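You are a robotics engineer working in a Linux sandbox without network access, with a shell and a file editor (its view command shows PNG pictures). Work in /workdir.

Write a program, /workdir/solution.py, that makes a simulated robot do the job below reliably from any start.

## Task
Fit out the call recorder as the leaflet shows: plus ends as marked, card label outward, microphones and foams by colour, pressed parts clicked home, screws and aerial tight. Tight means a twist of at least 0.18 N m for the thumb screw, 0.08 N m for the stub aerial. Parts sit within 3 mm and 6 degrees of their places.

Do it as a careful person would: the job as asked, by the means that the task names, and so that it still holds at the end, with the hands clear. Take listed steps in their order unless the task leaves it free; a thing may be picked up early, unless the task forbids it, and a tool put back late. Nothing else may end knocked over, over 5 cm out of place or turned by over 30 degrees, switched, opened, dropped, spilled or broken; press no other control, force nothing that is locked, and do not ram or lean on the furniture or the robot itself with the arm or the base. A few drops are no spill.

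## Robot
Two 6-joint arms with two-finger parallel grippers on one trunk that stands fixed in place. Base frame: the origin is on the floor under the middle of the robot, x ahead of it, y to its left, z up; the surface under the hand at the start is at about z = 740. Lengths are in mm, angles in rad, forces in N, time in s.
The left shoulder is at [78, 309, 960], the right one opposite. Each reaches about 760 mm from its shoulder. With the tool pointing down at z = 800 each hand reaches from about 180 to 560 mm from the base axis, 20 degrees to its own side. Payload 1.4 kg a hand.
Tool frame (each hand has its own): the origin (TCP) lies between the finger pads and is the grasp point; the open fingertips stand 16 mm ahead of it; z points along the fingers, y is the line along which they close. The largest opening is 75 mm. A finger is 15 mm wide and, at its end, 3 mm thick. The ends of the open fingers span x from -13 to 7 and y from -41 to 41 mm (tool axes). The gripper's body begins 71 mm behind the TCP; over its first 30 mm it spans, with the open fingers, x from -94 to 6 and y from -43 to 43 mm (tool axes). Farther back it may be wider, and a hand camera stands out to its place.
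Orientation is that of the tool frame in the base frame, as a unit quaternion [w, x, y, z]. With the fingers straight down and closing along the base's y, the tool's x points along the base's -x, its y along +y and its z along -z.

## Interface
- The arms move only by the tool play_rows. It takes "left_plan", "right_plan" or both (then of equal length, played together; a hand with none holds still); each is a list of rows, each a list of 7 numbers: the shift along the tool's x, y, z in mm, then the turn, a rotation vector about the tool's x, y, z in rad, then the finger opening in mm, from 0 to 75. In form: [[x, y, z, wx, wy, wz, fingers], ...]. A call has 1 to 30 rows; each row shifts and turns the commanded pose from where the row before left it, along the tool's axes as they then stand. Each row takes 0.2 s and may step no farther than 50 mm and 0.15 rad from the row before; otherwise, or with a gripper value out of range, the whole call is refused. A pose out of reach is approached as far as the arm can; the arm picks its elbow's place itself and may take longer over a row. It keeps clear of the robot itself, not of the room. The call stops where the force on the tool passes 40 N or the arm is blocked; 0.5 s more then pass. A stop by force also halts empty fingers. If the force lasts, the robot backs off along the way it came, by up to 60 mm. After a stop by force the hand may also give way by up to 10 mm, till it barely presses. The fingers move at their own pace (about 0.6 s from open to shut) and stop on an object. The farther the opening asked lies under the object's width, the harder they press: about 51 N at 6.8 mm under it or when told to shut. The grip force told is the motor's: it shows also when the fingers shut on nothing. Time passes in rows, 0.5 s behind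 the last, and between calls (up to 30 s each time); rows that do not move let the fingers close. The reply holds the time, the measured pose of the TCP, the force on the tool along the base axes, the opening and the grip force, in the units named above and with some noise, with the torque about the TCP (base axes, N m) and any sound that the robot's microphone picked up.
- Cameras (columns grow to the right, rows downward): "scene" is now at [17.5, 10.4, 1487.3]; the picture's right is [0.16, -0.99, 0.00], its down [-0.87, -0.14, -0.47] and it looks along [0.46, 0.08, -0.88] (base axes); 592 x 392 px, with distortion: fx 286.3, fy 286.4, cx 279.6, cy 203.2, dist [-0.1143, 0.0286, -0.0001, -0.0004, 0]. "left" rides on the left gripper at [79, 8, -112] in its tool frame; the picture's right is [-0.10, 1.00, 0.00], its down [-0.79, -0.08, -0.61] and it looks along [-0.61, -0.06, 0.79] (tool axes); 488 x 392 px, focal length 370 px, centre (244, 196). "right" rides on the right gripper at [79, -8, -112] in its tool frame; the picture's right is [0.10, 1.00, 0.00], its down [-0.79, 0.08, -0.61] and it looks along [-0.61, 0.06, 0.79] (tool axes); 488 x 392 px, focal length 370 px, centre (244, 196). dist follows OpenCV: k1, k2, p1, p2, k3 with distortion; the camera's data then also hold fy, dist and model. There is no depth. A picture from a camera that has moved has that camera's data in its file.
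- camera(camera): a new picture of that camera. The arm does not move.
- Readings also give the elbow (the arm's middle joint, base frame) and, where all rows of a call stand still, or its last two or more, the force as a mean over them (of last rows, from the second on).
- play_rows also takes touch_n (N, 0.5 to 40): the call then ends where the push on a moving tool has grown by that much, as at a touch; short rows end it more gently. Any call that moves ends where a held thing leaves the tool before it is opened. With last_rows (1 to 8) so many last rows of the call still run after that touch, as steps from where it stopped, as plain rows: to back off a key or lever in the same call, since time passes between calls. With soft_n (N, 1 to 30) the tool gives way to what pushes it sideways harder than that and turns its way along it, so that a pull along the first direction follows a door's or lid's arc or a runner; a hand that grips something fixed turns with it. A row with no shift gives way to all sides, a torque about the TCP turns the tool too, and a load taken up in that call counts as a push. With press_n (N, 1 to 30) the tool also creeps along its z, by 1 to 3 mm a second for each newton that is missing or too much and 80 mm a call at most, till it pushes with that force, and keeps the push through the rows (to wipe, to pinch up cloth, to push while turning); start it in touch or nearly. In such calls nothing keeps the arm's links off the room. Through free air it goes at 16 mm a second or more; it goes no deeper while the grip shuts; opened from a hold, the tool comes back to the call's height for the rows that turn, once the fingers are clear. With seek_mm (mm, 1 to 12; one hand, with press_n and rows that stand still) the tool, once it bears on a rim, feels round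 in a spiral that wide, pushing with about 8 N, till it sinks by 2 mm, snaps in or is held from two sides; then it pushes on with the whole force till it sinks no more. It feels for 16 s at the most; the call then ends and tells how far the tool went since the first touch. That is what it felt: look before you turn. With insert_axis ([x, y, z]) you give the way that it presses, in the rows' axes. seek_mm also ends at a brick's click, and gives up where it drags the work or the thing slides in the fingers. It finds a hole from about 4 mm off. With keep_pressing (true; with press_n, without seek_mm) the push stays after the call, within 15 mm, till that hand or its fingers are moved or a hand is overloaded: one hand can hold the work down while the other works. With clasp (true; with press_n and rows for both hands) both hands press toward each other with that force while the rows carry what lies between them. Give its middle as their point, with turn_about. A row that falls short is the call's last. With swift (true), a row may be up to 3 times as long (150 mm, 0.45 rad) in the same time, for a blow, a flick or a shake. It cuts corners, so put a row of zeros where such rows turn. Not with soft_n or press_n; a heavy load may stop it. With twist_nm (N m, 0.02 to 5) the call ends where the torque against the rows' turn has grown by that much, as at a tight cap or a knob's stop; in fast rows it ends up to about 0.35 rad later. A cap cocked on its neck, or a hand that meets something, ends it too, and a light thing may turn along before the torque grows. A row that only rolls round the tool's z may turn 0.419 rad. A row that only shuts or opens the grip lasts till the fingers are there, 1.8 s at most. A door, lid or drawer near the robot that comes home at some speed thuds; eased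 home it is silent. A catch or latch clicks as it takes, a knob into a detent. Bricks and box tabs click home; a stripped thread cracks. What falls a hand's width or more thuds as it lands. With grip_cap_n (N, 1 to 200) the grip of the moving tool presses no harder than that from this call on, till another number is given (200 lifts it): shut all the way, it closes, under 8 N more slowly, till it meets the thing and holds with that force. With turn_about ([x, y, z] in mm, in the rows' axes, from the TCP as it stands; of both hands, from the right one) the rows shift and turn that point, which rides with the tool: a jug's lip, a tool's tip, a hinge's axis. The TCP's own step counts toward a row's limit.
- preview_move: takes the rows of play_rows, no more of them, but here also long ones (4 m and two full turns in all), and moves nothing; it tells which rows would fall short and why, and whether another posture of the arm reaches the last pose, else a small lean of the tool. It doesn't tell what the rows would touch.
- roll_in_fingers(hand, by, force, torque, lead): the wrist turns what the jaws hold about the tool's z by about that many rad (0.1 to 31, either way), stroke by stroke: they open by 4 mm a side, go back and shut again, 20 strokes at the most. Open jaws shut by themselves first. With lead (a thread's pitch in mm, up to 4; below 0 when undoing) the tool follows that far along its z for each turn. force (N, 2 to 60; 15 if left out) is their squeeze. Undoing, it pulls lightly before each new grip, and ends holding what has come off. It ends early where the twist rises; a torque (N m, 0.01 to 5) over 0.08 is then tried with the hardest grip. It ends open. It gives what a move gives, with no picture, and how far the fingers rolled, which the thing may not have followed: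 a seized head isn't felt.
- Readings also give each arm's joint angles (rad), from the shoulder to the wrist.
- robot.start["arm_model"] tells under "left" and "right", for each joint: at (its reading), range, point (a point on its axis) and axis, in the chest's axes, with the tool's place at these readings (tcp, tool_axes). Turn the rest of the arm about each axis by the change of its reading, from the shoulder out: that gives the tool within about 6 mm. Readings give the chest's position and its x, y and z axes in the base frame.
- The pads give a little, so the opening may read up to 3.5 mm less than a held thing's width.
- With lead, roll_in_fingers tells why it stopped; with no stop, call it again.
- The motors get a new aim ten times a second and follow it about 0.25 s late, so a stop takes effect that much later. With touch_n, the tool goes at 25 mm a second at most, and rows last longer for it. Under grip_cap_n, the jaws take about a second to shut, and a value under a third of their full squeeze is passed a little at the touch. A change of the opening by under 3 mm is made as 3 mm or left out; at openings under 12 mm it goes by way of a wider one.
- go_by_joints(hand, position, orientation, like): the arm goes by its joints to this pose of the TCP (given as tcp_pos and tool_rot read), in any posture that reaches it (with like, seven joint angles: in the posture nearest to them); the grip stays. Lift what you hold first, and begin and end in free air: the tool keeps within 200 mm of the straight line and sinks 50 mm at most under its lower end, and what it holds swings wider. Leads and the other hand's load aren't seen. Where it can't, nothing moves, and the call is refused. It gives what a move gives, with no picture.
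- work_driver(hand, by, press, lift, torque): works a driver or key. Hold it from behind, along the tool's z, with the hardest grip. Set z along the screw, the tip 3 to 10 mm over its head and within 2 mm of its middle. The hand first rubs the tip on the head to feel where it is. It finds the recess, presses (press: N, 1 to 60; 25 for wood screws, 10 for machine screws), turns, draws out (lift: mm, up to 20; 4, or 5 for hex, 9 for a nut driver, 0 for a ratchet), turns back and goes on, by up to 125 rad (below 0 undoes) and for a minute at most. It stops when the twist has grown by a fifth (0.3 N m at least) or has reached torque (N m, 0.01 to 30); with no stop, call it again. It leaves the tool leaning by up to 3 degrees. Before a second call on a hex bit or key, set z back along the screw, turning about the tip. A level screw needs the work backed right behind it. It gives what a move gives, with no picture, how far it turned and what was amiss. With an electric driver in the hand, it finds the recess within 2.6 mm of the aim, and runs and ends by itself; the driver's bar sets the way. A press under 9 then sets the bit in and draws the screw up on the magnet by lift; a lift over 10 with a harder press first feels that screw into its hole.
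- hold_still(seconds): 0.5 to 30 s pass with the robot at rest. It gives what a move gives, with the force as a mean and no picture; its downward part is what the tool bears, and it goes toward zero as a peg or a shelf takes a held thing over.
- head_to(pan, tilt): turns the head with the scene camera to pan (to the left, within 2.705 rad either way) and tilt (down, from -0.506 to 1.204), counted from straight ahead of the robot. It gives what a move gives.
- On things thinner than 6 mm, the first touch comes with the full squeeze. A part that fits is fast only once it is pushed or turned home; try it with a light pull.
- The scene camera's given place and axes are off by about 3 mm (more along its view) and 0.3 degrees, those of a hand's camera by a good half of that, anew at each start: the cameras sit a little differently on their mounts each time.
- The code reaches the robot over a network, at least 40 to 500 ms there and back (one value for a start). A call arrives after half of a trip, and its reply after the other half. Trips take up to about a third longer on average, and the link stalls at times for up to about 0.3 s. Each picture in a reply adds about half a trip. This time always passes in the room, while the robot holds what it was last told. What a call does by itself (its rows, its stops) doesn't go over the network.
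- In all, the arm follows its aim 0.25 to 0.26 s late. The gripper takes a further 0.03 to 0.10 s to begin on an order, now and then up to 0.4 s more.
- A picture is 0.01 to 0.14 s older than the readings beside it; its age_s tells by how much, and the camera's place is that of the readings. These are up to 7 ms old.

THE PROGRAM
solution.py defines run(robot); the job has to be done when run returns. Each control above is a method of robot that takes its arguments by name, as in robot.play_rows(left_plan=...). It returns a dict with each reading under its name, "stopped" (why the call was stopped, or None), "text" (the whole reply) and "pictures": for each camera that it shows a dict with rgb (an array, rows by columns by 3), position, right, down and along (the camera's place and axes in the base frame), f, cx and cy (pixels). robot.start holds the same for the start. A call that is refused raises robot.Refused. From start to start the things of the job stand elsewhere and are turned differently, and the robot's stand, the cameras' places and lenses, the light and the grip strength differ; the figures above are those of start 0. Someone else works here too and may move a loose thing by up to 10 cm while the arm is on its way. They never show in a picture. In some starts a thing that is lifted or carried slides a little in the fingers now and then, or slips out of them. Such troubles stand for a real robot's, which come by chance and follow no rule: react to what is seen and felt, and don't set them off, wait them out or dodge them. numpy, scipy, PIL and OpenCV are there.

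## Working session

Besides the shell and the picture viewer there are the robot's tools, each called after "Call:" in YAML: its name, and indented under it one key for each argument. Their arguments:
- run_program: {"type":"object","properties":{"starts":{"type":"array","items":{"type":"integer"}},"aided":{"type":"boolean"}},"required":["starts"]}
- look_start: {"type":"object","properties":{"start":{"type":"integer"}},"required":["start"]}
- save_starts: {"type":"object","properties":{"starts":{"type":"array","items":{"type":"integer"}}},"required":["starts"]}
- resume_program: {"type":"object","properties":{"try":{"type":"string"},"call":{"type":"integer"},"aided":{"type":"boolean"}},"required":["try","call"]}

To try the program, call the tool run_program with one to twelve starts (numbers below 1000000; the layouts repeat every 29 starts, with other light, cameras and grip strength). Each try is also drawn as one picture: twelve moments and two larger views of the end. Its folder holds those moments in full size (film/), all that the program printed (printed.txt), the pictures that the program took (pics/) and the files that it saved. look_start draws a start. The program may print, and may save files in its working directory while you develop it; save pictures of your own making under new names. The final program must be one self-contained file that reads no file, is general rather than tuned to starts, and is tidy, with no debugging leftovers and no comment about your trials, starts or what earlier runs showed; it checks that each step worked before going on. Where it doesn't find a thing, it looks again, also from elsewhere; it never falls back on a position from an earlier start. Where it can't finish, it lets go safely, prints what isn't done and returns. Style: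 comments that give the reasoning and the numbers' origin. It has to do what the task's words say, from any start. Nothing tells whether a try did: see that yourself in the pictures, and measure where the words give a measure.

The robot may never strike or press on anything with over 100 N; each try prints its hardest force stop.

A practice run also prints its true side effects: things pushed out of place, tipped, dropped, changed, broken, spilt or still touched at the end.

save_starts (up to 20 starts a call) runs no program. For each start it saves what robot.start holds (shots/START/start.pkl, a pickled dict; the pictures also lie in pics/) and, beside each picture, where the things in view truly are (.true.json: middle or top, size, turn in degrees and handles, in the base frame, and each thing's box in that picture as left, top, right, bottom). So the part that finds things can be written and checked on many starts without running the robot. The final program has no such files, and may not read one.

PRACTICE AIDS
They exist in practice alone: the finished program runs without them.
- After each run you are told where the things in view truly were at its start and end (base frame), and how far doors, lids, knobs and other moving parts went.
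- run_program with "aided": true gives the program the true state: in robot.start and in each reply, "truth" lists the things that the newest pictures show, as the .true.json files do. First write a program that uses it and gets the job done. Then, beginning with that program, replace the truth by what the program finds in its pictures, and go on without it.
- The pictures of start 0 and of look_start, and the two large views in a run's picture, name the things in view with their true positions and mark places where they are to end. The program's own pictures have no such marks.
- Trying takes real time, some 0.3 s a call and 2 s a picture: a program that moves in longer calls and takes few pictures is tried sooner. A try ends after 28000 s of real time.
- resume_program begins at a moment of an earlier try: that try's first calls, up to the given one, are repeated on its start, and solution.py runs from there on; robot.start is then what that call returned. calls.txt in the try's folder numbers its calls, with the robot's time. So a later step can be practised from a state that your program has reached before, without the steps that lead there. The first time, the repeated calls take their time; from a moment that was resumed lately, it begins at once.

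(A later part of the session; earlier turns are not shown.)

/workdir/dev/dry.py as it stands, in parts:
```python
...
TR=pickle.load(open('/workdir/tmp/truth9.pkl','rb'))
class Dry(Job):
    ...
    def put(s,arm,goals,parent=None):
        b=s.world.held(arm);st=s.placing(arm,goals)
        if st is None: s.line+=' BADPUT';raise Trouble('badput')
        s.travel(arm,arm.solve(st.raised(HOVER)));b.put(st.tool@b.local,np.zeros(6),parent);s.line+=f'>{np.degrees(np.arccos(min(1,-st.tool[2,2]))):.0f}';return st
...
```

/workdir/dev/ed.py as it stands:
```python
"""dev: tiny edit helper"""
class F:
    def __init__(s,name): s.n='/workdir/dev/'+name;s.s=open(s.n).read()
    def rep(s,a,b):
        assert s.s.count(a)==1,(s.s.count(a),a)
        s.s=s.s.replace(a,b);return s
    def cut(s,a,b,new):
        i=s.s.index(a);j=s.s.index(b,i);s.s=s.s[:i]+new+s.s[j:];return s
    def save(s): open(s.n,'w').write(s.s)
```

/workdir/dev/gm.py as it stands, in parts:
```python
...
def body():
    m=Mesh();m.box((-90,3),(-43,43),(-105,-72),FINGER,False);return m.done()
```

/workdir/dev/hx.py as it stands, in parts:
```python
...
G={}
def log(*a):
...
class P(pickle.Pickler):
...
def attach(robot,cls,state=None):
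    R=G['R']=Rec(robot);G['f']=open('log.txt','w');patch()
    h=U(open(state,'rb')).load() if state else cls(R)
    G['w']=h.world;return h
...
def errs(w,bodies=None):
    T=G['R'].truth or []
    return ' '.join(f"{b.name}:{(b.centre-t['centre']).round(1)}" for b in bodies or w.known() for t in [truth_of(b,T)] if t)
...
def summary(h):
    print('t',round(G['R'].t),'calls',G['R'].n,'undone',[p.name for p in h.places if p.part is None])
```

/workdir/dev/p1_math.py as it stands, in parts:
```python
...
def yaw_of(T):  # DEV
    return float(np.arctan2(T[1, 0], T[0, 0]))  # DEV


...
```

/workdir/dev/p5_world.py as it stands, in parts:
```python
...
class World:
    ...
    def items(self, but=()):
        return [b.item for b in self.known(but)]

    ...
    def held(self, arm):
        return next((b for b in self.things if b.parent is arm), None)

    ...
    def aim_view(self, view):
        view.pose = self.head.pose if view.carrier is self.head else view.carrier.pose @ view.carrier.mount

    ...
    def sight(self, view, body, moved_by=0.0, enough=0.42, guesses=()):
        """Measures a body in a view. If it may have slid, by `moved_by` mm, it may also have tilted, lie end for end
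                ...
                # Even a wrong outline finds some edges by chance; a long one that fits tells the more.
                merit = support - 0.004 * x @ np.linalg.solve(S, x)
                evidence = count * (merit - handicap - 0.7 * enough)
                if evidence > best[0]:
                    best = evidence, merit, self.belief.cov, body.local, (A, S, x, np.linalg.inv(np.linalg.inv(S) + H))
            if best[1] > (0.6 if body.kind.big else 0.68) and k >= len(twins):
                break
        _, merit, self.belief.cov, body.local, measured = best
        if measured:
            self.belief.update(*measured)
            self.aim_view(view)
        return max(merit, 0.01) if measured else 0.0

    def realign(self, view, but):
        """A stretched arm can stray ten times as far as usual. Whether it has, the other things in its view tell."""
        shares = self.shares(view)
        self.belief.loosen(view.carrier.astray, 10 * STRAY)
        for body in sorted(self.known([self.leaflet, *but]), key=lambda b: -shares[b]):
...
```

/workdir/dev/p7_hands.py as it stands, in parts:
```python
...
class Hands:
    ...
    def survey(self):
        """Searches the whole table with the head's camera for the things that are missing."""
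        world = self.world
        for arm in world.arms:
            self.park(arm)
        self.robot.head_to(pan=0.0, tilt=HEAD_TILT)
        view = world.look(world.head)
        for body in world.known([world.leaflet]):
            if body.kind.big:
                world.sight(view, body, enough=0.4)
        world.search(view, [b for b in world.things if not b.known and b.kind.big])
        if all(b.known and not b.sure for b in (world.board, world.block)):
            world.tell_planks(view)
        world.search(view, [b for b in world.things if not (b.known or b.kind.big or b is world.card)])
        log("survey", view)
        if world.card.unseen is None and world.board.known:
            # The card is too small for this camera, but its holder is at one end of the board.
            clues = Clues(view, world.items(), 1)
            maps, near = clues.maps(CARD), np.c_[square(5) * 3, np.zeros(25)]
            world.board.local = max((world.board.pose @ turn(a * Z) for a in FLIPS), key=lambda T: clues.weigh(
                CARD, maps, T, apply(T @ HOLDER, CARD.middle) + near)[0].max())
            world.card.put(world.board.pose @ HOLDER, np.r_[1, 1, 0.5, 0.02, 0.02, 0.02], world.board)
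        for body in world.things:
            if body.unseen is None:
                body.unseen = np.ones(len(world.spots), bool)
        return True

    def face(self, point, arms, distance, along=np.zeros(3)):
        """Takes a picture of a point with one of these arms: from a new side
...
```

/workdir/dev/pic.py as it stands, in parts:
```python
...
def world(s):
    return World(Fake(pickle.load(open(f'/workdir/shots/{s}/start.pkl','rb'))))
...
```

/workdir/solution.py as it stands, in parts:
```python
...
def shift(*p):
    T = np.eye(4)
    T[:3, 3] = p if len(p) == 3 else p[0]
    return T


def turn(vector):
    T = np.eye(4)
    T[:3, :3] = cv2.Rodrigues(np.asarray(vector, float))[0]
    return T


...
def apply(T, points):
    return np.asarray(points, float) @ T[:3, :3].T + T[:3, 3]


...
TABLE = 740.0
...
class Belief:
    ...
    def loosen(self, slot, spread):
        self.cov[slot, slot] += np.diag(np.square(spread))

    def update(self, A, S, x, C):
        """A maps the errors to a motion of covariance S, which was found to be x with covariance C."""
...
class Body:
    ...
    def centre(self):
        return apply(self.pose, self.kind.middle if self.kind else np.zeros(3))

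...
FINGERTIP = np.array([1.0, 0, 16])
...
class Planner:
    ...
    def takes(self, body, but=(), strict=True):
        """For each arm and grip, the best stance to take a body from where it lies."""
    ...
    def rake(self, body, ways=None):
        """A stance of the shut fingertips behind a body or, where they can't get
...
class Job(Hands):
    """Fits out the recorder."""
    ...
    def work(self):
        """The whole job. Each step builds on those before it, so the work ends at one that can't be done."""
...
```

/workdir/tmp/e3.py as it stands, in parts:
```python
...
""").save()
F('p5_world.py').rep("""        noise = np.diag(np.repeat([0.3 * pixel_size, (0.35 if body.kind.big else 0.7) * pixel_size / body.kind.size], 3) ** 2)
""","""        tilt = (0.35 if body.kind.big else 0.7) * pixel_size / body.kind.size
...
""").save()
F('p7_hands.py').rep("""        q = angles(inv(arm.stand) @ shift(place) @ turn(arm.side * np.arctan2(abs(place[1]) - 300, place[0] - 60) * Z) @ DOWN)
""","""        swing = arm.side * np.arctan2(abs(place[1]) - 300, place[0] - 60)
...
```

View /workdir/tmp/a.png

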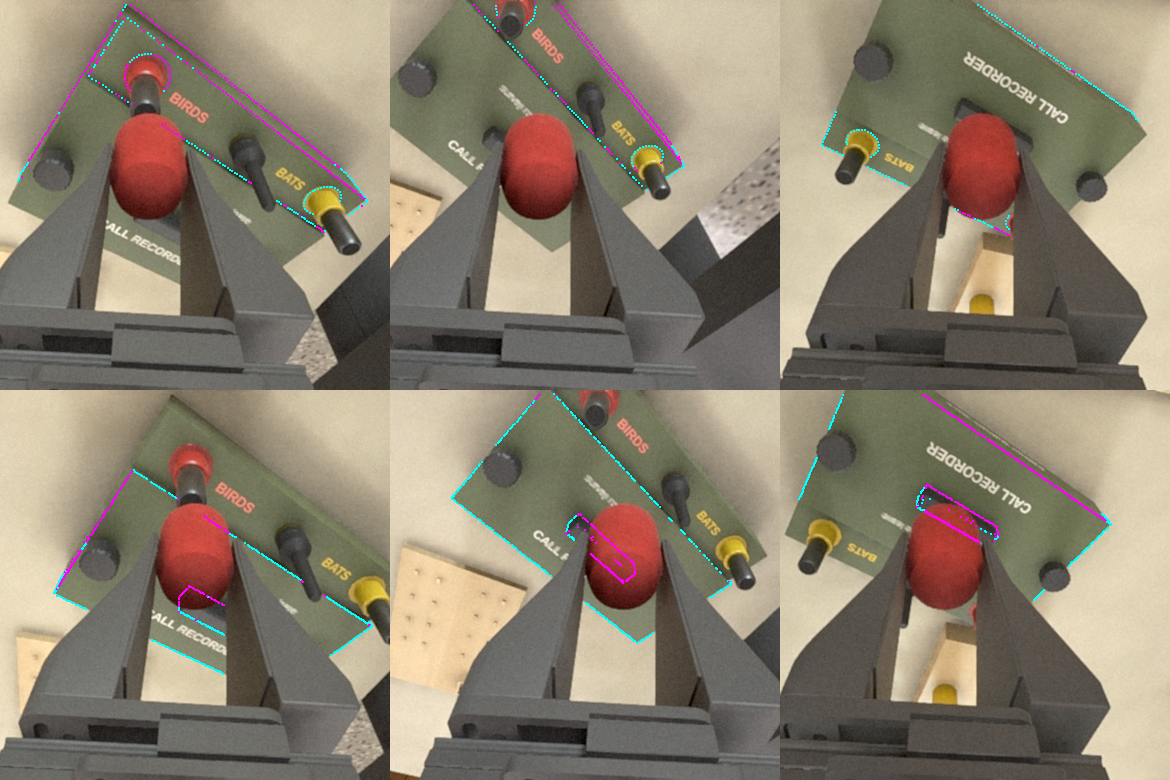

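```bash
cd /workdir && sed -n 1,135p dev/p4_arm.py; cat tmp/t19.py; sed -n 1,200p dev/hx.py | head -120
```

```text
from p3_vision import *


def log(*a):  # DEV
    pass  # DEV


# --------------------------------------------------------------------- arm
# Joint angles q are counted from the posture with the upper arm upright and
# the tool straight down; the lengths are those of robot.start["arm_model"].
HALF = np.pi / 2
LOW = np.array([-2.58, -1.536, 0.035 - HALF, -1.536 - HALF, -1.536, -2.059])
HIGH = np.array([2.58, 2.059, 3.054 - HALF, 1.536 - HALF, 1.536, 2.059])
LINKS = [(Z, (0, 0, 0)), (Y, (20, 0, 0)), (Y, (0, 0, 264)), (Y, (245, 0, 60)), (X, (0, 0, -74)), (Z, (0, 0, 0))]
DOWN = turn(np.pi * Y)
FLANGE = DOWN @ shift(44, 0, 166.3)
FOREARM, BEND = np.hypot(245, 60), np.arctan2(245, 60)
# The hand cameras' mean places on the tool; each start's own is measured.
MOUNT = {"left": shift(78.55, 8.07, -110.89) @ turn((-0.4940, -0.5450, 1.6024)),
         "right": shift(79.19, -7.81, -111.47) @ turn((-0.5327, -0.4831, 1.4159))}
# Measured on the joints: stiffness in N mm / rad; the lag behind the command that
# friction causes, its scatter, and half the play between motor and link, in rad.
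STIFF = np.array([80, 80, 80, 10, 10, 10]) * 1e3
DRAG = np.array([5.5, 19, 14, 12, 12, 10]) * 1e-3
SCATTER = np.array([2.2, 5, 5, 4, 3.5, 3.5]) * 1e-3
PLAY = np.array([3, 0, 0, 0, 1.5, 1.5]) * 1e-3
# What a fit of joint offsets and the foot's place leaves over, in mm and rad.
STRAY = np.repeat([0.9, 0.0045], 3)
ROW_GRAIN = np.repeat([0.1, np.radians(0.01)], 3)       # the steps in which rows are taken
JOINT_SETS = [np.flatnonzero([k >> j & 1 for j in range(6)]) for k in range(1, 64)]


def chain(q):
    """The six joints' frames and the tool's, seen from the arm's foot."""
    frames, T = [], np.eye(4)
    for (axis, offset), angle in zip(LINKS, q):
        step = turn(axis * angle)
        step[:3, 3] = offset
        T = T @ step
        frames.append(T)
    return frames + [T @ FLANGE]


def angles(T):
    """The inverse of chain() with the elbow up; None out of reach."""
    wrist = T[:3, 3] - T[:3, :3] @ (44, 0, 166.3)
    swing = np.arctan2(wrist[1], wrist[0])
    M = (turn(-swing * Z) @ T @ DOWN)[:3, :3]
    pitch = np.arctan2(M[0, 2], M[2, 2])
    x, z = np.hypot(*wrist[:2]) - 20 + 74 * np.sin(pitch), wrist[2] + 74 * np.cos(pitch)
    cos = (x * x + z * z - 264 ** 2 - FOREARM ** 2) / (2 * 264 * FOREARM)
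    if abs(cos) > 1:
        return None
    elbow = np.arccos(cos)
    shoulder = np.arctan2(x, z) - np.arctan2(FOREARM * np.sin(elbow), 264 + FOREARM * cos)
    return np.array([swing, shoulder, elbow - BEND, pitch - shoulder - elbow + BEND,
                     np.arcsin(min(max(-M[1, 2], -1), 1)), np.arctan2(M[1, 0], M[1, 1])])


def slack(q):
    """How far a posture is from the joints' ends and from the stretched elbow."""
    return float(min((q - LOW).min(), (HIGH - q).min(), 0.35 * (q[2] + BEND - 0.12)))


def jacobian(frames, point):
    """Shift of a point, and the turn, for each joint (base axes)."""
    axes = np.array([F[:3, :3] @ axis for F, (axis, _) in zip(frames, LINKS)])
    return np.vstack([np.cross(axes, point - np.array([F[:3, 3] for F in frames[:6]])).T, axes.T])


def finger_balls():
    """Balls (x, y, z, radius) that fill the finger on the +y side when shut."""
    balls = []
    for z in (14.8, 10, 5, 0, -6, -13, -21, -30, -40, -50, -60):
        far, inner, outer = (np.interp(z, SECTIONS[:, 0], SECTIONS[:, k]) for k in (1, 2, 3))
        r = (outer - inner) / 2
        balls += [(x, inner + r, z, r) for x in np.linspace(far + r, 6.4 - r, int((6.4 - far) / (4 + r)) + 1)]
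    return np.array(balls)


FINGER = finger_balls()
PALM = np.array([(x, y, -86, 15) for x in (-79, -56, -33, -9) for y in (-29, -10, 10, 29)]
                + [(x, y, z, 4) for x in (-90, 2) for y in np.linspace(-40, 40, 7) for z in (-75, -97)]
                + [(x, y, z, r) for x, z, r in ((-86, -67, 7), (-74, -56, 6)) for y in np.linspace(-36, 36, 7)]     # a rack
                + [(-44, 0, z, 34) for z in (-115, -140, -166)]
                + [(x, 0, -124, 10) for x in range(-5, 80, 14)]       # the camera's stalk
                + [(86, 0, -122, 26)], float)                         # the camera, on either hand


def hand_balls(opening):
    finger = FINGER + (0, opening / 2, 0, 0)
    return np.vstack([finger, finger * (1, -1, 1, 1), PALM])


def moved(T, balls):
    return np.c_[apply(T, balls[:, :3]), balls[:, 3]]


def read_pose(reply, name):
    T = shift(reply[name + "_tcp_pos"])
    T[:3, :3] = Rotation.from_quat(np.roll(reply[name + "_tool_rot"], -1)).as_matrix()
    return T


def camera_pose(picture):
    return frame(picture["right"], picture["along"], picture["position"])


class Obstacles:
    """Boxes and cylinders, as (pose, half sizes, is round), and the table."""

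    def __init__(self, solids, balls=None):
        self.poses = np.array([s[0] for s in solids]).reshape(-1, 4, 4)
        self.half = np.array([s[1] for s in solids], float).reshape(-1, 3)
        self.round = np.array([s[2] for s in solids], bool)
        self.span = np.einsum("kij,kj->ki", np.abs(self.poses[:, :3, :3]), self.half)
        self.balls = balls      # the other arm

    def distances(self, balls, far=30.0, table=True):
        """Each ball's distance from the nearest obstacle, `far` at most."""
        p, r = balls[:, :3], balls[:, 3]
        out = np.minimum(p[:, 2] - TABLE, far + r) if table else far + r
        close = (np.abs(p[:, None] - self.poses[:, :3, 3]) < self.span + (r + far)[:, None, None]).all(-1)
        i, k = np.nonzero(close)
        local = np.abs(np.einsum("ni,nij->nj", p[i] - self.poses[k, :3, 3], self.poses[k, :3, :3]))
        local[:, 0] = np.where(self.round[k], np.hypot(local[:, 0], local[:, 1]), local[:, 0])
        local[self.round[k], 1] = -1e3
        d = local - self.half[k]
        np.minimum.at(out, i, np.sqrt((np.maximum(d, 0) ** 2).sum(1)) + np.minimum(d.max(1, initial=-1e3), 0))
        if self.balls is not None:
            # The robot keeps its arms apart by itself; 20 mm more spares it that.
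            big = np.flatnonzero(r > 12)
            apart = np.linalg.norm(p[big, None] - self.balls[:, :3], axis=-1) - self.balls[:, 3]
            out[big] = np.minimum(out[big], apart.min(1) - 20)
        return out - r
import sys; sys.path.insert(0,'/workdir/dev')
sys.argv=sys.argv[:1]
from dry import *
key=[k for k in TR if k%29==1011%29][0];P=TR[key][1]
h=Dry(1011,P);w=h.world;pl=h.planner
w.case.put(shift(302,-180,TABLE)@turn(np.radians(-89)*Z),np.zeros(6))
w.lid.put(h.places[6].pose,np.zeros(6),w.case)
for b in [*w.cells,w.card,w.drier]: b.known=False
print([(s.name,s.centre) for s in w.screws])
for s in w.screws:
    t=pl.takes(s);print(s.name,len(t),[(k[0].name,round(v.cost,1)) for k,v in sorted(t.items(),key=lambda t:t[1].cost)[:4]])
    for place in h.places[7:9]:
        p=h.puts(s,place.goals(),[(a,g) for a in w.arms for g in GRIPS[SCREW]]);print('  ',place.pose[:3,3],len(p),[(k[0].name,round(v,1),k[1].pose[2,2].round(2)) for k,v in sorted(p.items(),key=lambda t:t[1])[:4]],h.direct(s,place,t),[len(h.sweep(a,s,place.pose,g)) for a in w.arms for g in GRIPS[SCREW] if g.pose[2,2]<-.99])
"""dev harness: logging, overlays, recording, state for resuming"""
import pickle,sys,os,time,traceback,io
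import p8_job,p2_models,p6_plan
from p8_job import *
from tw import draw,truth_of,NAMES
np.set_printoptions(precision=2,suppress=True,linewidth=220)
class Capped(Exception): pass
class Rec:
    def __init__(s,robot): s.r=robot;s.start=robot.start;s.Refused=robot.Refused;s.n=0;s.t=robot.start.get('t',0);s.truth=robot.start.get('truth');s.last=''
    def __getattr__(s,name):
        def f(**k):
            s.n+=1;s.last=name
            if s.n>G.get('cap',2400): raise Capped()
            out=getattr(s.r,name)(**k);s.t=out.get('t',s.t)
            if out.get('truth'): s.truth=out['truth']
            for line in out.get('text','').split('\n'):
                if any(w in line.lower() for w in('sound','heard','click','thud','stopped','crack','out of reach')) and 'stopped: None' not in line: log('   >>',line[:200])
            return out
        return f
G={}
def log(*a):
    R=G['R'];a=list(a)
    for k,x in enumerate(a):
        if isinstance(x,View):
            os.makedirs('ov',exist_ok=True);name=f'ov/{R.n:04d}.jpg';a[k]=name
            cv2.imwrite(name,draw(G['w'],x,2)[:,:,::-1],[cv2.IMWRITE_JPEG_QUALITY,80])
            w=G['w'];pickle.dump(dict(raw=cv2.imencode('.png',np.clip(x.raw,0,255).astype(np.uint8))[1],gain=w.gains[x.carrier],f=x.f,centre=x.centre,pose=x.pose,cam=x.carrier.name,widths=[m.width for m in w.arms],mounts=[m.mount for m in w.arms],things={b.name:b.pose for b in w.known()},truth=R.truth),open(name[:-3]+'pkl','wb'))
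        elif isinstance(x,(float,np.floating)): a[k]=round(float(x),2)
    print(f'[{R.n} {R.t:.0f}]',*a,file=G['f'],flush=True)
KINDS=[CASE,LID,LEAFLET,CARD,BLOCK,BOARD,CELL,DRIER,SCREW,AERIAL,*MICROPHONES.values(),*FOAMS.values()]
class P(pickle.Pickler):
    def persistent_id(s,o):
        if isinstance(o,Rec): return 'R'
        if isinstance(o,Kind): return KINDS.index(o)
class U(pickle.Unpickler):
    def persistent_load(s,i): return G['R'] if i=='R' else KINDS[i]
def dump(job):
    os.makedirs('state',exist_ok=True)
    P(open(f"state/{G['R'].n:04d}.pkl",'wb')).dump(job)
def trouble(*a):
    log('!!',*a);G['tr']=G.get('tr',0)+1
    if G['tr']>G.get('most',99): raise Capped()
def patch():
    for m in list(sys.modules.values()):
        if getattr(m,'__name__','').startswith('p') and getattr(m,'__file__','') and '/workdir/dev' in m.__file__ and hasattr(m,'log'):
            m.log=log;m.errs=errs;m.truth_line=truth_line;m.print=trouble
    if not hasattr(Job,'_advance'):
        Job._advance=Job.advance;Job.advance=lambda s,p:(dump(s),log('advance',p.name),s._advance(p))[2]
def attach(robot,cls,state=None):
    R=G['R']=Rec(robot);G['f']=open('log.txt','w');patch()
    h=U(open(state,'rb')).load() if state else cls(R)
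    G['w']=h.world;return h
def load(state):
    G['R']=Rec.__new__(Rec);G['R'].__dict__.update(n=0,t=0,truth=None);h=U(open(state,'rb')).load();G['w']=h.world;return h
def errs(w,bodies=None):
    T=G['R'].truth or []
    return ' '.join(f"{b.name}:{(b.centre-t['centre']).round(1)}" for b in bodies or w.known() for t in [truth_of(b,T)] if t)
def truth_line(b):
    t=truth_of(b,G['R'].truth or [])
    return t and f"{t['centre']} yaw {t['yaw']} tilt {t['tilt']}"
def summary(h):
    print('t',round(G['R'].t),'calls',G['R'].n,'undone',[p.name for p in h.places if p.part is None])
```

```bash
cd /workdir && sed -n 135,215p dev/p4_arm.py; sed -n 1,70p dev/dry.py; cat dev/drv_part.py dev/drv_full.py
```

```text
        return out - r

    def clearance(self, balls, **options):
        return float(self.distances(balls, **options).min())


class Belief:
    """A Kalman filter over the errors of arms, cameras and things. Each look
    ties a thing to a camera, and so mends both by what is least sure."""

    def __init__(self):
        self.cov, self.nodes = np.zeros((0, 0)), []

    def add(self, node, spread):
        """Gives a node its slot among the errors, which scatter by `spread`."""
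        node.slot = slice(len(self.cov), len(self.cov) + len(spread))
        self.cov = np.pad(self.cov, (0, len(spread)))
        self.nodes.append(node)
        self.reset(node.slot, spread)

    def reset(self, slot, spread):
        self.cov[slot] = self.cov[:, slot] = 0
        self.loosen(slot, spread)

    def loosen(self, slot, spread):
        self.cov[slot, slot] += np.diag(np.square(spread))

    def update(self, A, S, x, C):
        """A maps the errors to a motion of covariance S, which was found to be x with covariance C."""
        K = self.cov @ A.T @ np.linalg.inv(S)
        self.cov -= K @ (S - C) @ K.T
        self.cov = (self.cov + self.cov.T) / 2
        for node in self.nodes:
            node.correct(K[node.slot] @ x)


class Body:
    """A thing or the head's camera. It lies at `local` on its parent: the
    base (None), another thing or a hand."""

    def __init__(self, belief, name, kind=None):
        self.belief, self.name, self.kind = belief, name, kind
        self.parent, self.local = None, np.eye(4)
        self.known = self.sure = self.fitted = False        # sure: a hand's camera has seen it there
        self.unseen = None      # which spots of the table are still to be searched for it
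        self.perch = None       # a place where it may turn up, though it can't rest on any top there
        belief.add(self, np.zeros(6))

    @property
    def base(self):
        return np.eye(4) if self.parent is None else self.parent.pose

    @property
    def pose(self):
        return self.base @ self.local

    @property
    def centre(self):
        return apply(self.pose, self.kind.middle if self.kind else np.zeros(3))

    @property
    def item(self):
        pinched = self.kind.soft and isinstance(self.parent, Arm)
        return dented(self.kind.mesh, self.parent.width) if pinched else self.kind.mesh, self.pose

    def rides(self, other):
        return self.parent is other or (isinstance(self.parent, Body) and self.parent.rides(other))

    def put(self, pose, spread, parent=None):
        """Sets the pose, with its scatter in the parent's axes."""
        self.parent, self.known = parent, True
        self.local = inv(self.base) @ pose
        self.belief.reset(self.slot, spread)

    def motion(self, point):
        """How each error of the filter moves a point of this body."""
        A = np.zeros((6, len(self.belief.cov))) if self.parent is None else self.parent.motion(point)
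        A[:, self.slot] = lever(self.base, self.centre, point)
        return A

    def correct(self, x):
"""dev: runs the planner through a whole job with things teleported"""
import sys; sys.path.insert(0,'/workdir/dev')
from tw import *
import p8_job
from p8_job import *
p8_job.truth_line=lambda b:None
TR=pickle.load(open('/workdir/tmp/truth9.pkl','rb'))
class Dry(Job):
    def __init__(s,n,poses):
        Arm.resync=lambda a:None
        r=Fake(pickle.load(open(f'/workdir/shots/{n%29}/start.pkl','rb')));r.Refused=KeyboardInterrupt
        super().__init__(r);w=s.world;s.line=f'{n}:'
        w.table=np.array([[195,-600],[968,600.]])
        for b in w.things:
            if b.name in poses: b.put(poses[b.name],np.zeros(6));b.sure=True
        w.card.put(w.card.pose,np.zeros(6),w.board)
        for a in w.arms: s.park(a)
    def survey(s): return True
    def locate(s): pass
    def recover(s): pass
    def travel(s,arm,goal,rest=2):
        if goal is None or not(s.planner.route(arm,goal,25.) or s.planner.route(arm,goal,10.) or s.planner.route(arm,goal,3.)): s.line+=' NOROUTE'
        if goal is not None: arm.q=goal
    def lift(s,body,st):
        a=st.arm;s.park(s.world.other(a));s.travel(a,a.solve(st.raised(HOVER)));a.q=a.solve(st.tool)
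        body.put(a.pose@inv(st.grip.pose),np.zeros(6),a);s.grips[a]=st.grip;s.st=st
        s.line+=f' {a.name[0].upper()}:{body.name[0]+body.name[-1] if " " in body.name else body.name}{np.degrees(np.arccos(min(1,-st.tool[2,2]))):.0f}';a.q=a.solve(st.raised(HOVER))
    def put(s,arm,goals,parent=None):
        b=s.world.held(arm);st=s.placing(arm,goals)
        if st is None: s.line+=' BADPUT';raise Trouble('badput')
        s.travel(arm,arm.solve(st.raised(HOVER)));b.put(st.tool@b.local,np.zeros(6),parent);s.line+=f'>{np.degrees(np.arccos(min(1,-st.tool[2,2]))):.0f}';return st
    def set_down(s,arm,goal): s.put(arm,[goal]);s.line+='(T)'
    def fit(s,arm,place):
        b=s.world.held(arm)
        if b.kind is CARD: s.line+=' LEAN'+''.join('01'[s.placing(arm,[place.pose@turn(a*Y)]) is not None] for a in (-.14,.14,-.09,.09))
        st=s.put(arm,place.goals(),place.host)
        if st.tool[2,2]<-.95 and not place.torque: place.felt=True
    def finish(s,part,place):
        if place.torque:
            run=max((s.sweep(a,part,part.pose,g) for a in s.world.arms for g in GRIPS[part.kind] if g.pose[2,2]<-.99),key=len);s.line+=f'(turn{len(run)})'
        elif not [x for x in s.planner.takes(part).values() if x.tool[2,2]<-.95 and x.grip.fits]: s.line+='(NOUP)'
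        place.felt=True
    def drag(s,b):
        r=s.planner.rake(b);s.line+=f' DRAG:{b.name}{r and r[1][:2].round()}'
        if not r: raise Trouble('norake')
        b.put(shift(r[1]*.6)@b.pose,np.zeros(6))
    def persist(s,step,tries): return super().persist(step,min(tries,12))
if __name__=='__main__':
  for n in list(map(int,sys.argv[1:])) or TR:
    t=time.time();j=Dry(n,TR[n][1]);j.work();c=j.world.case.pose;print(j.line,'| case',c[:2,3].round(),round(np.degrees(yaw_of(c))),round(time.time()-t),'s',flush=True)
import sys; sys.path.insert(0,'/workdir/dev')
from hx import *
def run(robot):
    h=attach(robot,Job);G["most"]=5;G["cap"]=600
    try:
        h.survey(); h.persist(lambda: h.locate() or h.place_case(), 12)
        for place in h.places[4:7]:
            if not h.persist(lambda: h.advance(place), 12): break
    except Capped: print('capped')
    summary(h)
import sys; sys.path.insert(0,'/workdir/dev')
from hx import *
def run(robot):
    h=attach(robot,Job);G["most"]=12;G["cap"]=1700
    try: h.work()
    except Capped: print('capped')
    summary(h)
```

```bash
cd /workdir && python - <<'E'
import sys; sys.path.insert(0,'dev')
from ed import F
F('p5_world.py').rep('''        if measured:
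            self.belief.update(*measured)
            self.aim_view(view)
        return max(merit, 0.01) if measured else 0.0
''','''        if measured:
            self.belief.update(*measured)
            self.aim_view(view)
        elif body is self.case and self.lid.fitted:
            # Under the lid little of its own outline shows, and that often in shade.
            self.belief.loosen(body.slot, slid)
            return self.sight(view, self.lid)
        return max(merit, 0.01) if measured else 0.0
''').save()
F('p7_hands.py').rep('''        world = self.world
        view = self.face(point, [a for a in world.arms if world.held(a)] or world.arms, 340)
        if view:''','''        world = self.world
        arms = [a for a in world.arms if world.held(a)] or world.arms
        view = next(filter(None, (self.face(point, arms, distance) for distance in (340, 420, 520))), None)
        if view:''').save()
E
cat > dev/drv_mic.py <<'E'
import sys; sys.path.insert(0,'/workdir/dev')
from hx import *
if not hasattr(Job,'_x'):
    Job._x=1
    adv0=Job.advance
    Job.advance=lambda s,p: True if not('microphone' in p.name or 'foam' in p.name) else adv0(s,p)
    prep0=Job.prepare
    Job.prepare=lambda s: (prep0(s),log('errs',errs(s.world),[(b.name,b.centre.round()) for b in s.world.screws]))[0]
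def run(robot):
    h=attach(robot,Job);G["most"]=4;G["cap"]=600;G['tr']=0
    try: h.work()
    except Capped: print('capped')
    summary(h)
E
cp dev/drv_mic.py solution.py
cat > tmp/t21.py <<'E'
import sys; sys.path.insert(0,'/workdir/dev')
sys.argv=sys.argv[:1]
from dry import *
key=[k for k in TR if k%29==1004%29][0];P=TR[key][1]
print({k:(v[:3,3].round(),round(np.degrees(yaw_of(v)))) for k,v in P.items() if k in('lid','case','leaflet')})
for xy in ((817,466),(860,466),(850,100),(830,0),(900,300)):
  for yaw in (0,45,90):
    h=Dry(1004,P);w=h.world;pl=h.planner;w.look=lambda a:True
    w.leaflet.known=False
    w.lid.put(shift(*xy,TABLE-6)@turn(np.radians(yaw)*Z)@shift(0,0,6),np.zeros(6))
    r=pl.rake(w.lid)
    print(xy,yaw,[bool(h.face(w.lid.centre,w.arms,d)) for d in (340,420,520)],len(pl.takes(w.lid)),r and (r[0].arm.name,round(r[0].cost,1),r[1].round(),(apply(r[0].tool,FINGERTIP)-w.lid.centre).round()),flush=True)
E
python tmp/t21.py
```

```text
Traceback (most recent call last):
  File "/workdir/tmp/t21.py", line 4, in <module>
    key=[k for k in TR if k%29==1004%29][0];P=TR[key][1]
        ~~~~~~~~~~~~~~~~~~~~~~~~~~~~~~~~^^^
IndexError: list index out of range
```

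Call:
run_program:
  starts: [1010,1011,89]
  aided: true

```text
start 1010: the program ran to its end; ended at 947 s after 581 calls; force stops 0; side effects: none; picture: runs/038_start1010/film.png
truly, at the start (base frame, mm): recorder case middle [421.0, -174.0, 764.0], turned -180.0 degrees; drier canister middle [339.0, -59.0, 755.0], turned 12.0 degrees; recorder lid middle [704.0, 227.0, 760.0], turned -74.0 degrees; recorder cell middle [332.0, 205.0, 753.0], turned 66.0 degrees; recorder cell middle [591.0, -44.0, 753.0], turned -149.0 degrees; recorder cell middle [480.0, 185.0, 762.0], turned 26.0 degrees; recorder cell middle [662.0, 43.0, 753.0], turned -39.0 degrees; memory card middle [424.0, 182.0, 765.0], turned -91.0 degrees; thumb screw middle [377.0, -491.0, 770.0], turned -89.0 degrees; thumb screw middle [337.0, -546.0, 753.0], turned 103.0 degrees; stub aerial middle [439.0, -535.0, 804.0], turned -89.0 degrees; red microphone middle [481.0, -363.0, 750.0], turned 12.0 degrees; red foam windshield middle [372.0, -371.0, 790.0], turned -89.0 degrees; yellow foam windshield middle [373.0, -431.0, 790.0], turned -89.0 degrees; drilled block middle [406.0, -460.0, 759.0], turned -89.0 degrees; cell board middle [458.0, 104.0, 750.0], turned -91.0 degrees
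truly, at the end (base frame, mm): recorder case middle [350.0, -173.0, 764.0], turned 180.0 degrees; drier canister middle [339.0, -59.0, 755.0], turned 12.0 degrees; recorder lid middle [704.0, 227.0, 760.0], turned -74.0 degrees; recorder cell middle [332.0, 205.0, 753.0], turned 66.0 degrees; recorder cell middle [591.0, -44.0, 753.0], turned -149.0 degrees; recorder cell middle [480.0, 185.0, 762.0], turned 26.0 degrees; recorder cell middle [662.0, 43.0, 753.0], turned -39.0 degrees; memory card middle [424.0, 182.0, 765.0], turned -91.0 degrees; thumb screw middle [377.0, -491.0, 770.0], turned -89.0 degrees; thumb screw middle [337.0, -546.0, 753.0], turned 103.0 degrees; stub aerial middle [439.0, -535.0, 804.0], turned -89.0 degrees; red microphone middle [435.0, -233.0, 801.0], turned 167.0 degrees; yellow microphone middle [265.0, -233.0, 801.0], turned -84.0 degrees; red foam windshield middle [435.0, -233.0, 829.0], turned 154.0 degrees; yellow foam windshield middle [265.0, -233.0, 829.0], turned -131.0 degrees; drilled block middle [406.0, -460.0, 759.0], turned -89.0 degrees
t 946 calls 581 undone ['cell', 'cell', 'cell', 'cell', 'card', 'drier', 'lid', 'thumb screw', 'thumb screw', 'aerial']

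start 1011: the program ran to its end; ended at 924 s after 570 calls; force stops 0; side effects: none; picture: runs/038_start1011/film.png
truly, at the start (base frame, mm): recorder case middle [435.0, -179.0, 764.0], turned -164.0 degrees; drier canister middle [353.0, -17.0, 755.0], turned -98.0 degrees; recorder lid middle [696.0, -199.0, 760.0], turned -80.0 degrees; recorder cell middle [607.0, 212.0, 753.0], turned 174.0 degrees; recorder cell middle [684.0, 83.0, 753.0], turned -95.0 degrees; recorder cell middle [600.0, 130.0, 753.0], turned -35.0 degrees; recorder cell middle [723.0, -14.0, 753.0], turned 161.0 degrees; memory card middle [448.0, 176.0, 765.0], turned -88.0 degrees; thumb screw middle [414.0, -547.0, 770.0], turned -98.0 degrees; stub aerial middle [478.0, -540.0, 804.0], turned -98.0 degrees; red microphone middle [683.0, -374.0, 750.0], turned -57.0 degrees; yellow microphone middle [548.0, -421.0, 750.0], turned -11.0 degrees; red foam windshield middle [435.0, -368.0, 790.0], turned -98.0 degrees; yellow foam windshield middle [427.0, -427.0, 790.0], turned -98.0 degrees; drilled block middle [456.0, -462.0, 759.0], turned -98.0 degrees; cell board middle [486.0, 99.0, 750.0], turned -88.0 degrees
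truly, at the end (base frame, mm): recorder case middle [302.0, -178.0, 764.0], turned -90.0 degrees; drier canister middle [353.0, -17.0, 755.0], turned -98.0 degrees; recorder lid middle [696.0, -199.0, 760.0], turned -80.0 degrees; recorder cell middle [607.0, 212.0, 753.0], turned 174.0 degrees; recorder cell middle [684.0, 83.0, 753.0], turned -95.0 degrees; recorder cell middle [600.0, 130.0, 753.0], turned -35.0 degrees; recorder cell middle [723.0, -14.0, 753.0], turned 161.0 degrees; memory card middle [448.0, 176.0, 765.0], turned -88.0 degrees; thumb screw middle [422.0, -487.0, 770.0], turned -98.0 degrees; thumb screw middle [414.0, -547.0, 770.0], turned -98.0 degrees; stub aerial middle [478.0, -540.0, 804.0], turned -98.0 degrees; red microphone middle [362.0, -93.0, 801.0], turned 66.0 degrees; yellow microphone middle [362.0, -263.0, 801.0], turned 134.0 degrees; red foam windshield middle [362.0, -93.0, 829.0], turned -69.0 degrees; yellow foam windshield middle [362.0, -263.0, 829.0], turned 1.0 degrees; drilled block middle [456.0, -462.0, 759.0], turned -98.0 degrees
t 924 calls 570 undone ['cell', 'cell', 'cell', 'cell', 'card', 'drier', 'lid', 'thumb screw', 'thumb screw', 'aerial']

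start 89: the program ran to its end; ended at 814 s after 473 calls; force stops 0; side effects: none; picture: runs/038_start89/film.png
truly, at the start (base frame, mm): recorder case middle [506.0, -158.0, 764.0], turned -88.0 degrees; drier canister middle [674.0, -80.0, 755.0], turned -109.0 degrees; recorder lid middle [664.0, 257.0, 760.0], turned -81.0 degrees; recorder cell middle [334.0, 3.0, 753.0], turned -178.0 degrees; recorder cell middle [660.0, -218.0, 753.0], turned -98.0 degrees; recorder cell middle [470.0, 42.0, 762.0], turned 47.0 degrees; recorder cell middle [312.0, 116.0, 753.0], turned -92.0 degrees; memory card middle [442.0, 196.0, 765.0], turned -94.0 degrees; thumb screw middle [277.0, -415.0, 753.0], turned 95.0 degrees; thumb screw middle [352.0, -591.0, 752.0], turned -150.0 degrees; stub aerial middle [532.0, -522.0, 804.0], turned -111.0 degrees; red microphone middle [626.0, -392.0, 750.0], turned -166.0 degrees; yellow microphone middle [568.0, -423.0, 790.0], turned -111.0 degrees; red foam windshield middle [531.0, -344.0, 790.0], turned -111.0 degrees; yellow foam windshield middle [509.0, -400.0, 790.0], turned -111.0 degrees; drilled block middle [529.0, -440.0, 759.0], turned -111.0 degrees
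truly, at the end (base frame, mm): recorder case middle [350.0, -119.0, 764.0], turned -180.0 degrees; drier canister middle [674.0, -80.0, 755.0], turned -109.0 degrees; recorder lid middle [664.0, 257.0, 760.0], turned -81.0 degrees; recorder cell middle [334.0, 3.0, 753.0], turned -178.0 degrees; recorder cell middle [660.0, -218.0, 753.0], turned -98.0 degrees; recorder cell middle [470.0, 42.0, 762.0], turned 47.0 degrees; recorder cell middle [312.0, 116.0, 753.0], turned -92.0 degrees; memory card middle [442.0, 196.0, 765.0], turned -94.0 degrees; thumb screw middle [277.0, -415.0, 753.0], turned 95.0 degrees; thumb screw middle [352.0, -591.0, 752.0], turned -150.0 degrees; stub aerial middle [512.0, -515.0, 804.0], turned -104.0 degrees; red microphone middle [435.0, -179.0, 801.0], turned -123.0 degrees; yellow microphone middle [265.0, -179.0, 801.0], turned -10.0 degrees; red foam windshield middle [435.0, -179.0, 829.0], turned -79.0 degrees; yellow foam windshield middle [265.0, -179.0, 829.0], turned -78.0 degrees
t 814 calls 473 undone ['cell', 'cell', 'cell', 'cell', 'card', 'drier', 'lid', 'thumb screw', 'thumb screw', 'aerial']
```

```bash
cd /workdir; . tmp/f.sh; cat tmp/f.sh; for r in 038_start1010 038_start1011 038_start89; do echo == $r; grep -E "errs|!!|=====|lost|drag|relay|check" runs/$r/log.txt | cut -c1-420; done
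```

```text
f(){ grep -v "trim \|     move\|still?" /workdir/runs/$1/log.txt | sed 's/np.float64//g' | awk -F'[][ ]' -v a=$2 -v b=$3 '$2>=a && $2<=b' | cut -c1-${4:-200}; }
g(){ grep "!!\|relay\|case to\|thud\|crack\|drag \|=====\|check .* False False\|check .* False True" /workdir/runs/$1/log.txt | sed 's/np.float64//g; s/  */ /g' | awk -F'[][ ]' -v a=${2:-0} -v b=${3:-9999} '$2>=a && $2<=b' | cut -c1-${4:-125}; }
== 038_start1010
[49 120] errs case:[ 0.2 -0.6  1.7] lid:[1.3 1.  0.5] block:[ 0.5 -1.5 -4. ] red foam:[-0.3 -1.3 -0. ] yellow foam:[-0.3 -1.2 -0.2] red microphone:[ 1.3 -1.5 -0. ] yellow microphone:[ 1.1 -1.   0.1] cell 1:[ 0.3 -0.6  0. ] cell 2:[ 2.1  0.7 -0. ] cell 3:[-0.3 -1.   0. ] cell 4:[ 0.2 -0.9 -0.4] aerial:[ 0.9 -1.2 -0. ] screw 1:[-0.3 -1.9 -0.5] screw 2:[ 0.3 -1.5  0. ] card:[-0.6  0.2 -0.6] drier:[ 0.1 -1.2  0.1] [('scr
[49 120] errs case:[ 0.2 -0.6  1.7] lid:[1.3 1.  0.5] block:[ 0.5 -1.5 -4. ] red foam:[-0.3 -1.3 -0. ] yellow foam:[-0.3 -1.2 -0.2] red microphone:[ 1.3 -1.5 -0. ] yellow microphone:[ 1.1 -1.   0.1] cell 1:[ 0.3 -0.6  0. ] cell 2:[ 2.1  0.7 -0. ] cell 3:[-0.3 -1.   0. ] cell 4:[ 0.2 -0.9 -0.4] aerial:[ 0.9 -1.2 -0. ] screw 1:[-0.3 -1.9 -0.5] screw 2:[ 0.3 -1.5  0. ] card:[-0.6  0.2 -0.6] drier:[ 0.1 -1.2  0.1] [('scr
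[49 120] ===== yellow microphone yellow microphone right 6.3 [ 0.34 -0.34 -0.88] [522.0, -409.0, 750.0] yaw 71.0 tilt 94
[154 279] !! Trying again: the yellow microphone did not find its way in
[254 424] !! Trying again: the yellow microphone did not find its way in
[338 543] check yellow microphone False False 0 True [0.62 0.95 0.01] [265.0, -233.0, 802.0] yaw -84.0 tilt 0 [350.0, -173.0, 764.0] yaw 180.0 tilt 0
[360 578] check yellow microphone True True 1 True [ 0.08 -0.05  0.01] [265.0, -233.0, 801.0] yaw -84.0 tilt 0 [350.0, -173.0, 764.0] yaw 180.0 tilt 0
[360 578] relay red microphone right 11.9 [297.    63.   752.25] [ 0.71 -0.71 -0.07]
[392 642] ===== red microphone red microphone right 5.3 [-0.35  0.35 -0.87] [320.0, 39.0, 750.0] yaw -109.0 tilt 94
[424 693] check red microphone False False 0 True [4.   2.29 0.01] [436.0, -233.0, 802.0] yaw 167.0 tilt 0 [350.0, -173.0, 764.0] yaw 180.0 tilt 0
[445 732] check red microphone True True 1 True [0.3  0.11 0.01] [435.0, -233.0, 801.0] yaw 167.0 tilt 0 [350.0, -173.0, 764.0] yaw 180.0 tilt 0
[445 732] ===== red foam red foam right 2.3 [ 0.01  0.   -1.  ] [371.0, -371.0, 790.0] yaw -89.0 tilt 0
[493 807] check red foam False False 0 True [0.27 1.29 0.01] [435.0, -233.0, 830.0] yaw 154.0 tilt 0 [350.0, -173.0, 764.0] yaw 180.0 tilt 0
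[507 828] check red foam True True 1 True [ 0.07 -0.38  0.01] [435.0, -233.0, 829.0] yaw 154.0 tilt 0 [350.0, -173.0, 764.0] yaw 180.0 tilt 0
[507 828] ===== yellow foam yellow foam right 2.3 [-0.01  0.01 -1.  ] [373.0, -431.0, 790.0] yaw -89.0 tilt 0
[565 913] check yellow foam False False 0 True [0.15 1.39 0.  ] [265.0, -233.0, 830.0] yaw -131.0 tilt 0 [350.0, -173.0, 764.0] yaw 180.0 tilt 0
[578 937] check yellow foam True True 1 True [ 0.28 -0.66  0.  ] [265.0, -233.0, 829.0] yaw -131.0 tilt 0 [350.0, -173.0, 764.0] yaw 180.0 tilt 0
[581 946] !! Not fitted: cell, cell, cell, cell, card, drier, lid, thumb screw, thumb screw, aerial
== 038_start1011
[23 56] lost aerial
[45 88] lost aerial
[45 88] lost aerial
[54 100] lost aerial
[73 148] lost aerial
[83 166] lost aerial
[126 267] errs case:[-0.3 -0.6  0.8] lid:[1.9 0.1 0.5] block:[ 1.7  0.2 -4. ] red foam:[ 1.7 -0.3 -0. ] yellow foam:[ 1.7 -0.9 -0.1] red microphone:[ 2.5 -0.3 -0.1] yellow microphone:[2.  0.7 0.1] cell 1:[2.1 1.  0.2] cell 2:[2.1 0.3 0.6] cell 3:[1.2 1.  0.6] cell 4:[1.5 0.5 0.7] aerial:[251.2 516.7 -53. ] screw 1:[ 2.1 -0.9 -0. ] screw 2:[ 36.2 353.9 -14.4] card:[ 1.1  0.8 -1. ] drier:[1.6 0.6 0. ] [('screw 1', arra
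[126 267] errs case:[-0.3 -0.6  0.8] lid:[1.9 0.1 0.5] block:[ 1.7  0.2 -4. ] red foam:[ 1.7 -0.3 -0. ] yellow foam:[ 1.7 -0.9 -0.1] red microphone:[ 2.5 -0.3 -0.1] yellow microphone:[2.  0.7 0.1] cell 1:[2.1 1.  0.2] cell 2:[2.1 0.3 0.6] cell 3:[1.2 1.  0.6] cell 4:[1.5 0.5 0.7] aerial:[251.2 516.7 -53. ] screw 1:[ 2.1 -0.9 -0. ] screw 2:[ 36.2 353.9 -14.4] card:[ 1.1  0.8 -1. ] drier:[1.6 0.6 0. ] [('screw 1', arra
[126 267] relay yellow microphone right 11.8 [297.    57.   752.25] [ 0.71  0.71 -0.07]
[152 312] ===== yellow microphone yellow microphone left 5.8 [-0.35 -0.34 -0.88] [322.0, 78.0, 750.0] yaw -19.0 tilt 94
[264 470] !! Trying again: the yellow microphone did not find its way in
[290 501] check yellow microphone False False 0 True [1.73 2.46 0.01] [361.0, -263.0, 802.0] yaw 133.0 tilt 0 [302.0, -178.0, 764.0] yaw -90.0 tilt 0
[313 538] check yellow microphone True True 1 True [ 2.02 -0.06  0.05] [362.0, -263.0, 801.0] yaw 134.0 tilt 0 [302.0, -178.0, 764.0] yaw -90.0 tilt 0
[313 538] relay red microphone right 12.8 [297.    57.   752.25] [ 0.71  0.71 -0.07]
[342 585] ===== red microphone red microphone left 5.2 [-0.36 -0.35 -0.87] [318.0, 81.0, 750.0] yaw 99.0 tilt 94
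[381 646] check red microphone False False 0 True [1.63 1.25 0.02] [362.0, -93.0, 802.0] yaw 66.0 tilt 0 [302.0, -178.0, 764.0] yaw -90.0 tilt 0
[401 682] check red microphone True True 1 True [0.09 0.23 0.02] [362.0, -93.0, 801.0] yaw 66.0 tilt 0 [302.0, -178.0, 764.0] yaw -90.0 tilt 0
[401 682] ===== red foam red foam right 2.3 [ 0.01  0.   -1.  ] [435.0, -368.0, 790.0] yaw -98.0 tilt 0
[447 743] !! Trying again: the red foam did not find its way in
[461 769] ===== red foam red foam right 2.5 [ 0.14  0.15 -0.98] [330.0, 90.0, 760.0] yaw 42.0 tilt 0
[502 824] check red foam False False 0 True [0.41 1.18 0.  ] [363.0, -93.0, 830.0] yaw -69.0 tilt 0 [302.0, -178.0, 764.0] yaw -90.0 tilt 0
[515 846] check red foam True True 1 True [ 0.28 -0.6   0.01] [362.0, -93.0, 829.0] yaw -69.0 tilt 0 [302.0, -178.0, 764.0] yaw -90.0 tilt 0
[515 846] ===== yellow foam yellow foam right 2.4 [-0.02  0.   -1.  ] [427.0, -427.0, 790.0] yaw -98.0 tilt 0
[555 900] check yellow foam False False 0 True [0.47 1.52 0.  ] [362.0, -263.0, 830.0] yaw 1.0 tilt 0 [302.0, -178.0, 764.0] yaw -90.0 tilt 0
[567 918] check yellow foam True True 1 True [ 0.16 -0.23  0.  ] [362.0, -263.0, 829.0] yaw 1.0 tilt 0 [302.0, -178.0, 764.0] yaw -90.0 tilt 0
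[570 924] !! Not fitted: cell, cell, cell, cell, card, drier, lid, thumb screw, thumb screw, aerial
== 038_start89
[19 53] lost yellow microphone
[29 76] lost red microphone
[49 121] lost red microphone
[58 138] lost red microphone
[68 169] lost red microphone
[71 174] lost red microphone
[85 211] lost red microphone
[112 277] lost red microphone
[124 304] lost red microphone
[124 304] lost red microphone
[153 352] errs case:[ 0.5 -0.9  2.1] lid:[ 3.3 -0.3  0.5] block:[ 1.8 -2.1 -4. ] red foam:[ 1.2 -2.3 -0.1] yellow foam:[ 1.5 -2.4 -0.3] red microphone:[ 2.4 -2.3 -0. ] yellow microphone:[ 1.4 -2.3  0.7] cell 1:[ 1.  -0.6  0. ] cell 2:[ 1.3 -0.9  0.2] cell 3:[ 2.1 -1.9  0.2] cell 4:[ 2.3 -1.   0.5] aerial:[ 1.3 -1.8  0.6] screw 1:[ 0.9 -2.2  0. ] screw 2:[ 0.3 -1.1 -0.4] card:[ 1.8 -0.2 -0.2] drier:[ 2.2 -1.4  0. ] [(
[153 352] errs case:[ 0.5 -0.9  2.1] lid:[ 3.3 -0.3  0.5] block:[ 1.8 -2.1 -4. ] red foam:[ 1.2 -2.3 -0.1] yellow foam:[ 1.5 -2.4 -0.3] red microphone:[ 2.4 -2.3 -0. ] yellow microphone:[ 1.4 -2.3  0.7] cell 1:[ 1.  -0.6  0. ] cell 2:[ 1.3 -0.9  0.2] cell 3:[ 2.1 -1.9  0.2] cell 4:[ 2.3 -1.   0.5] aerial:[ 1.3 -1.8  0.6] screw 1:[ 0.9 -2.2  0. ] screw 2:[ 0.3 -1.1 -0.4] card:[ 1.8 -0.2 -0.2] drier:[ 2.2 -1.4  0. ] [(
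[153 352] ===== yellow microphone yellow microphone right 3.5 [ 0.49 -0.12 -0.86] [568.0, -423.0, 790.0] yaw -111.0 tilt 0
[186 403] check yellow microphone False False 0 True [0.22 0.85 0.01] [265.0, -179.0, 802.0] yaw -10.0 tilt 0 [350.0, -119.0, 764.0] yaw -180.0 tilt 0
[207 432] check yellow microphone True True 1 True [1.93 0.97 0.03] [265.0, -179.0, 801.0] yaw -10.0 tilt 0 [350.0, -119.0, 764.0] yaw -180.0 tilt 0
[207 432] !! Trying again: the red microphone is out of reach
[214 456] drag block right -1.35 [-35.45  13.68  -0.01] [ 0.37 -0.12 -0.92] [-0.88  0.27 -0.39] [ 65.22 -25.17   5.07] [529.0, -440.0, 759.0] yaw -111.0 tilt 0
[218 462]  dragging [ 67.69 -27.36  10.05] [-0.4, 0.1, 0.4]
[219 463]  dragging [ 67.03 -28.09   9.88] [0.3, -0.6, 0.9]
[220 466]  dragging [ 36.77 -13.94   5.92] [4.6, -2.7, 2.3]
[225 472] dragged True [-33.11 -15.22  -0.02] [499.0, -434.0, 759.0] yaw -104.0 tilt 0
[230 479] relay red microphone right 14.5 [ 320.   -247.48  752.25] [-0.   -1.   -0.07]
[257 526] ===== red microphone red microphone right 5.2 [-0.    0.49 -0.87] [317.0, -278.0, 750.0] yaw -26.0 tilt 94
[294 579] check red microphone False False 0 True [0.3  1.69 0.01] [435.0, -179.0, 802.0] yaw -123.0 tilt 0 [350.0, -119.0, 764.0] yaw -180.0 tilt 0
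[314 609] check red microphone True True 1 True [2.07 0.75 0.03] [435.0, -179.0, 801.0] yaw -123.0 tilt 0 [350.0, -119.0, 764.0] yaw -180.0 tilt 0
[314 609] ===== red foam red foam right 2.4 [ 0.  0. -1.] [489.0, -339.0, 790.0] yaw -104.0 tilt 0
[385 694] check red foam False False 0 True [0.79 1.25 0.  ] [435.0, -178.0, 830.0] yaw -79.0 tilt 0 [350.0, -119.0, 764.0] yaw -180.0 tilt 0
[397 711] check red foam True True 1 True [ 0.44 -0.87  0.  ] [435.0, -179.0, 829.0] yaw -79.0 tilt 0 [350.0, -119.0, 764.0] yaw -180.0 tilt 0
[397 711] ===== yellow foam yellow foam right 2.4 [-0.01 -0.   -1.  ] [474.0, -397.0, 790.0] yaw -104.0 tilt 0
[458 789] check yellow foam False False 0 True [0.12 1.64 0.  ] [265.0, -178.0, 830.0] yaw -78.0 tilt 0 [350.0, -119.0, 764.0] yaw -180.0 tilt 0
[470 805] check yellow foam True True 1 True [ 0.12 -0.09  0.  ] [265.0, -179.0, 829.0] yaw -78.0 tilt 0 [350.0, -119.0, 764.0] yaw -180.0 tilt 0
[473 814] !! Not fitted: cell, cell, cell, cell, card, drier, lid, thumb screw, thumb screw, aerial
```

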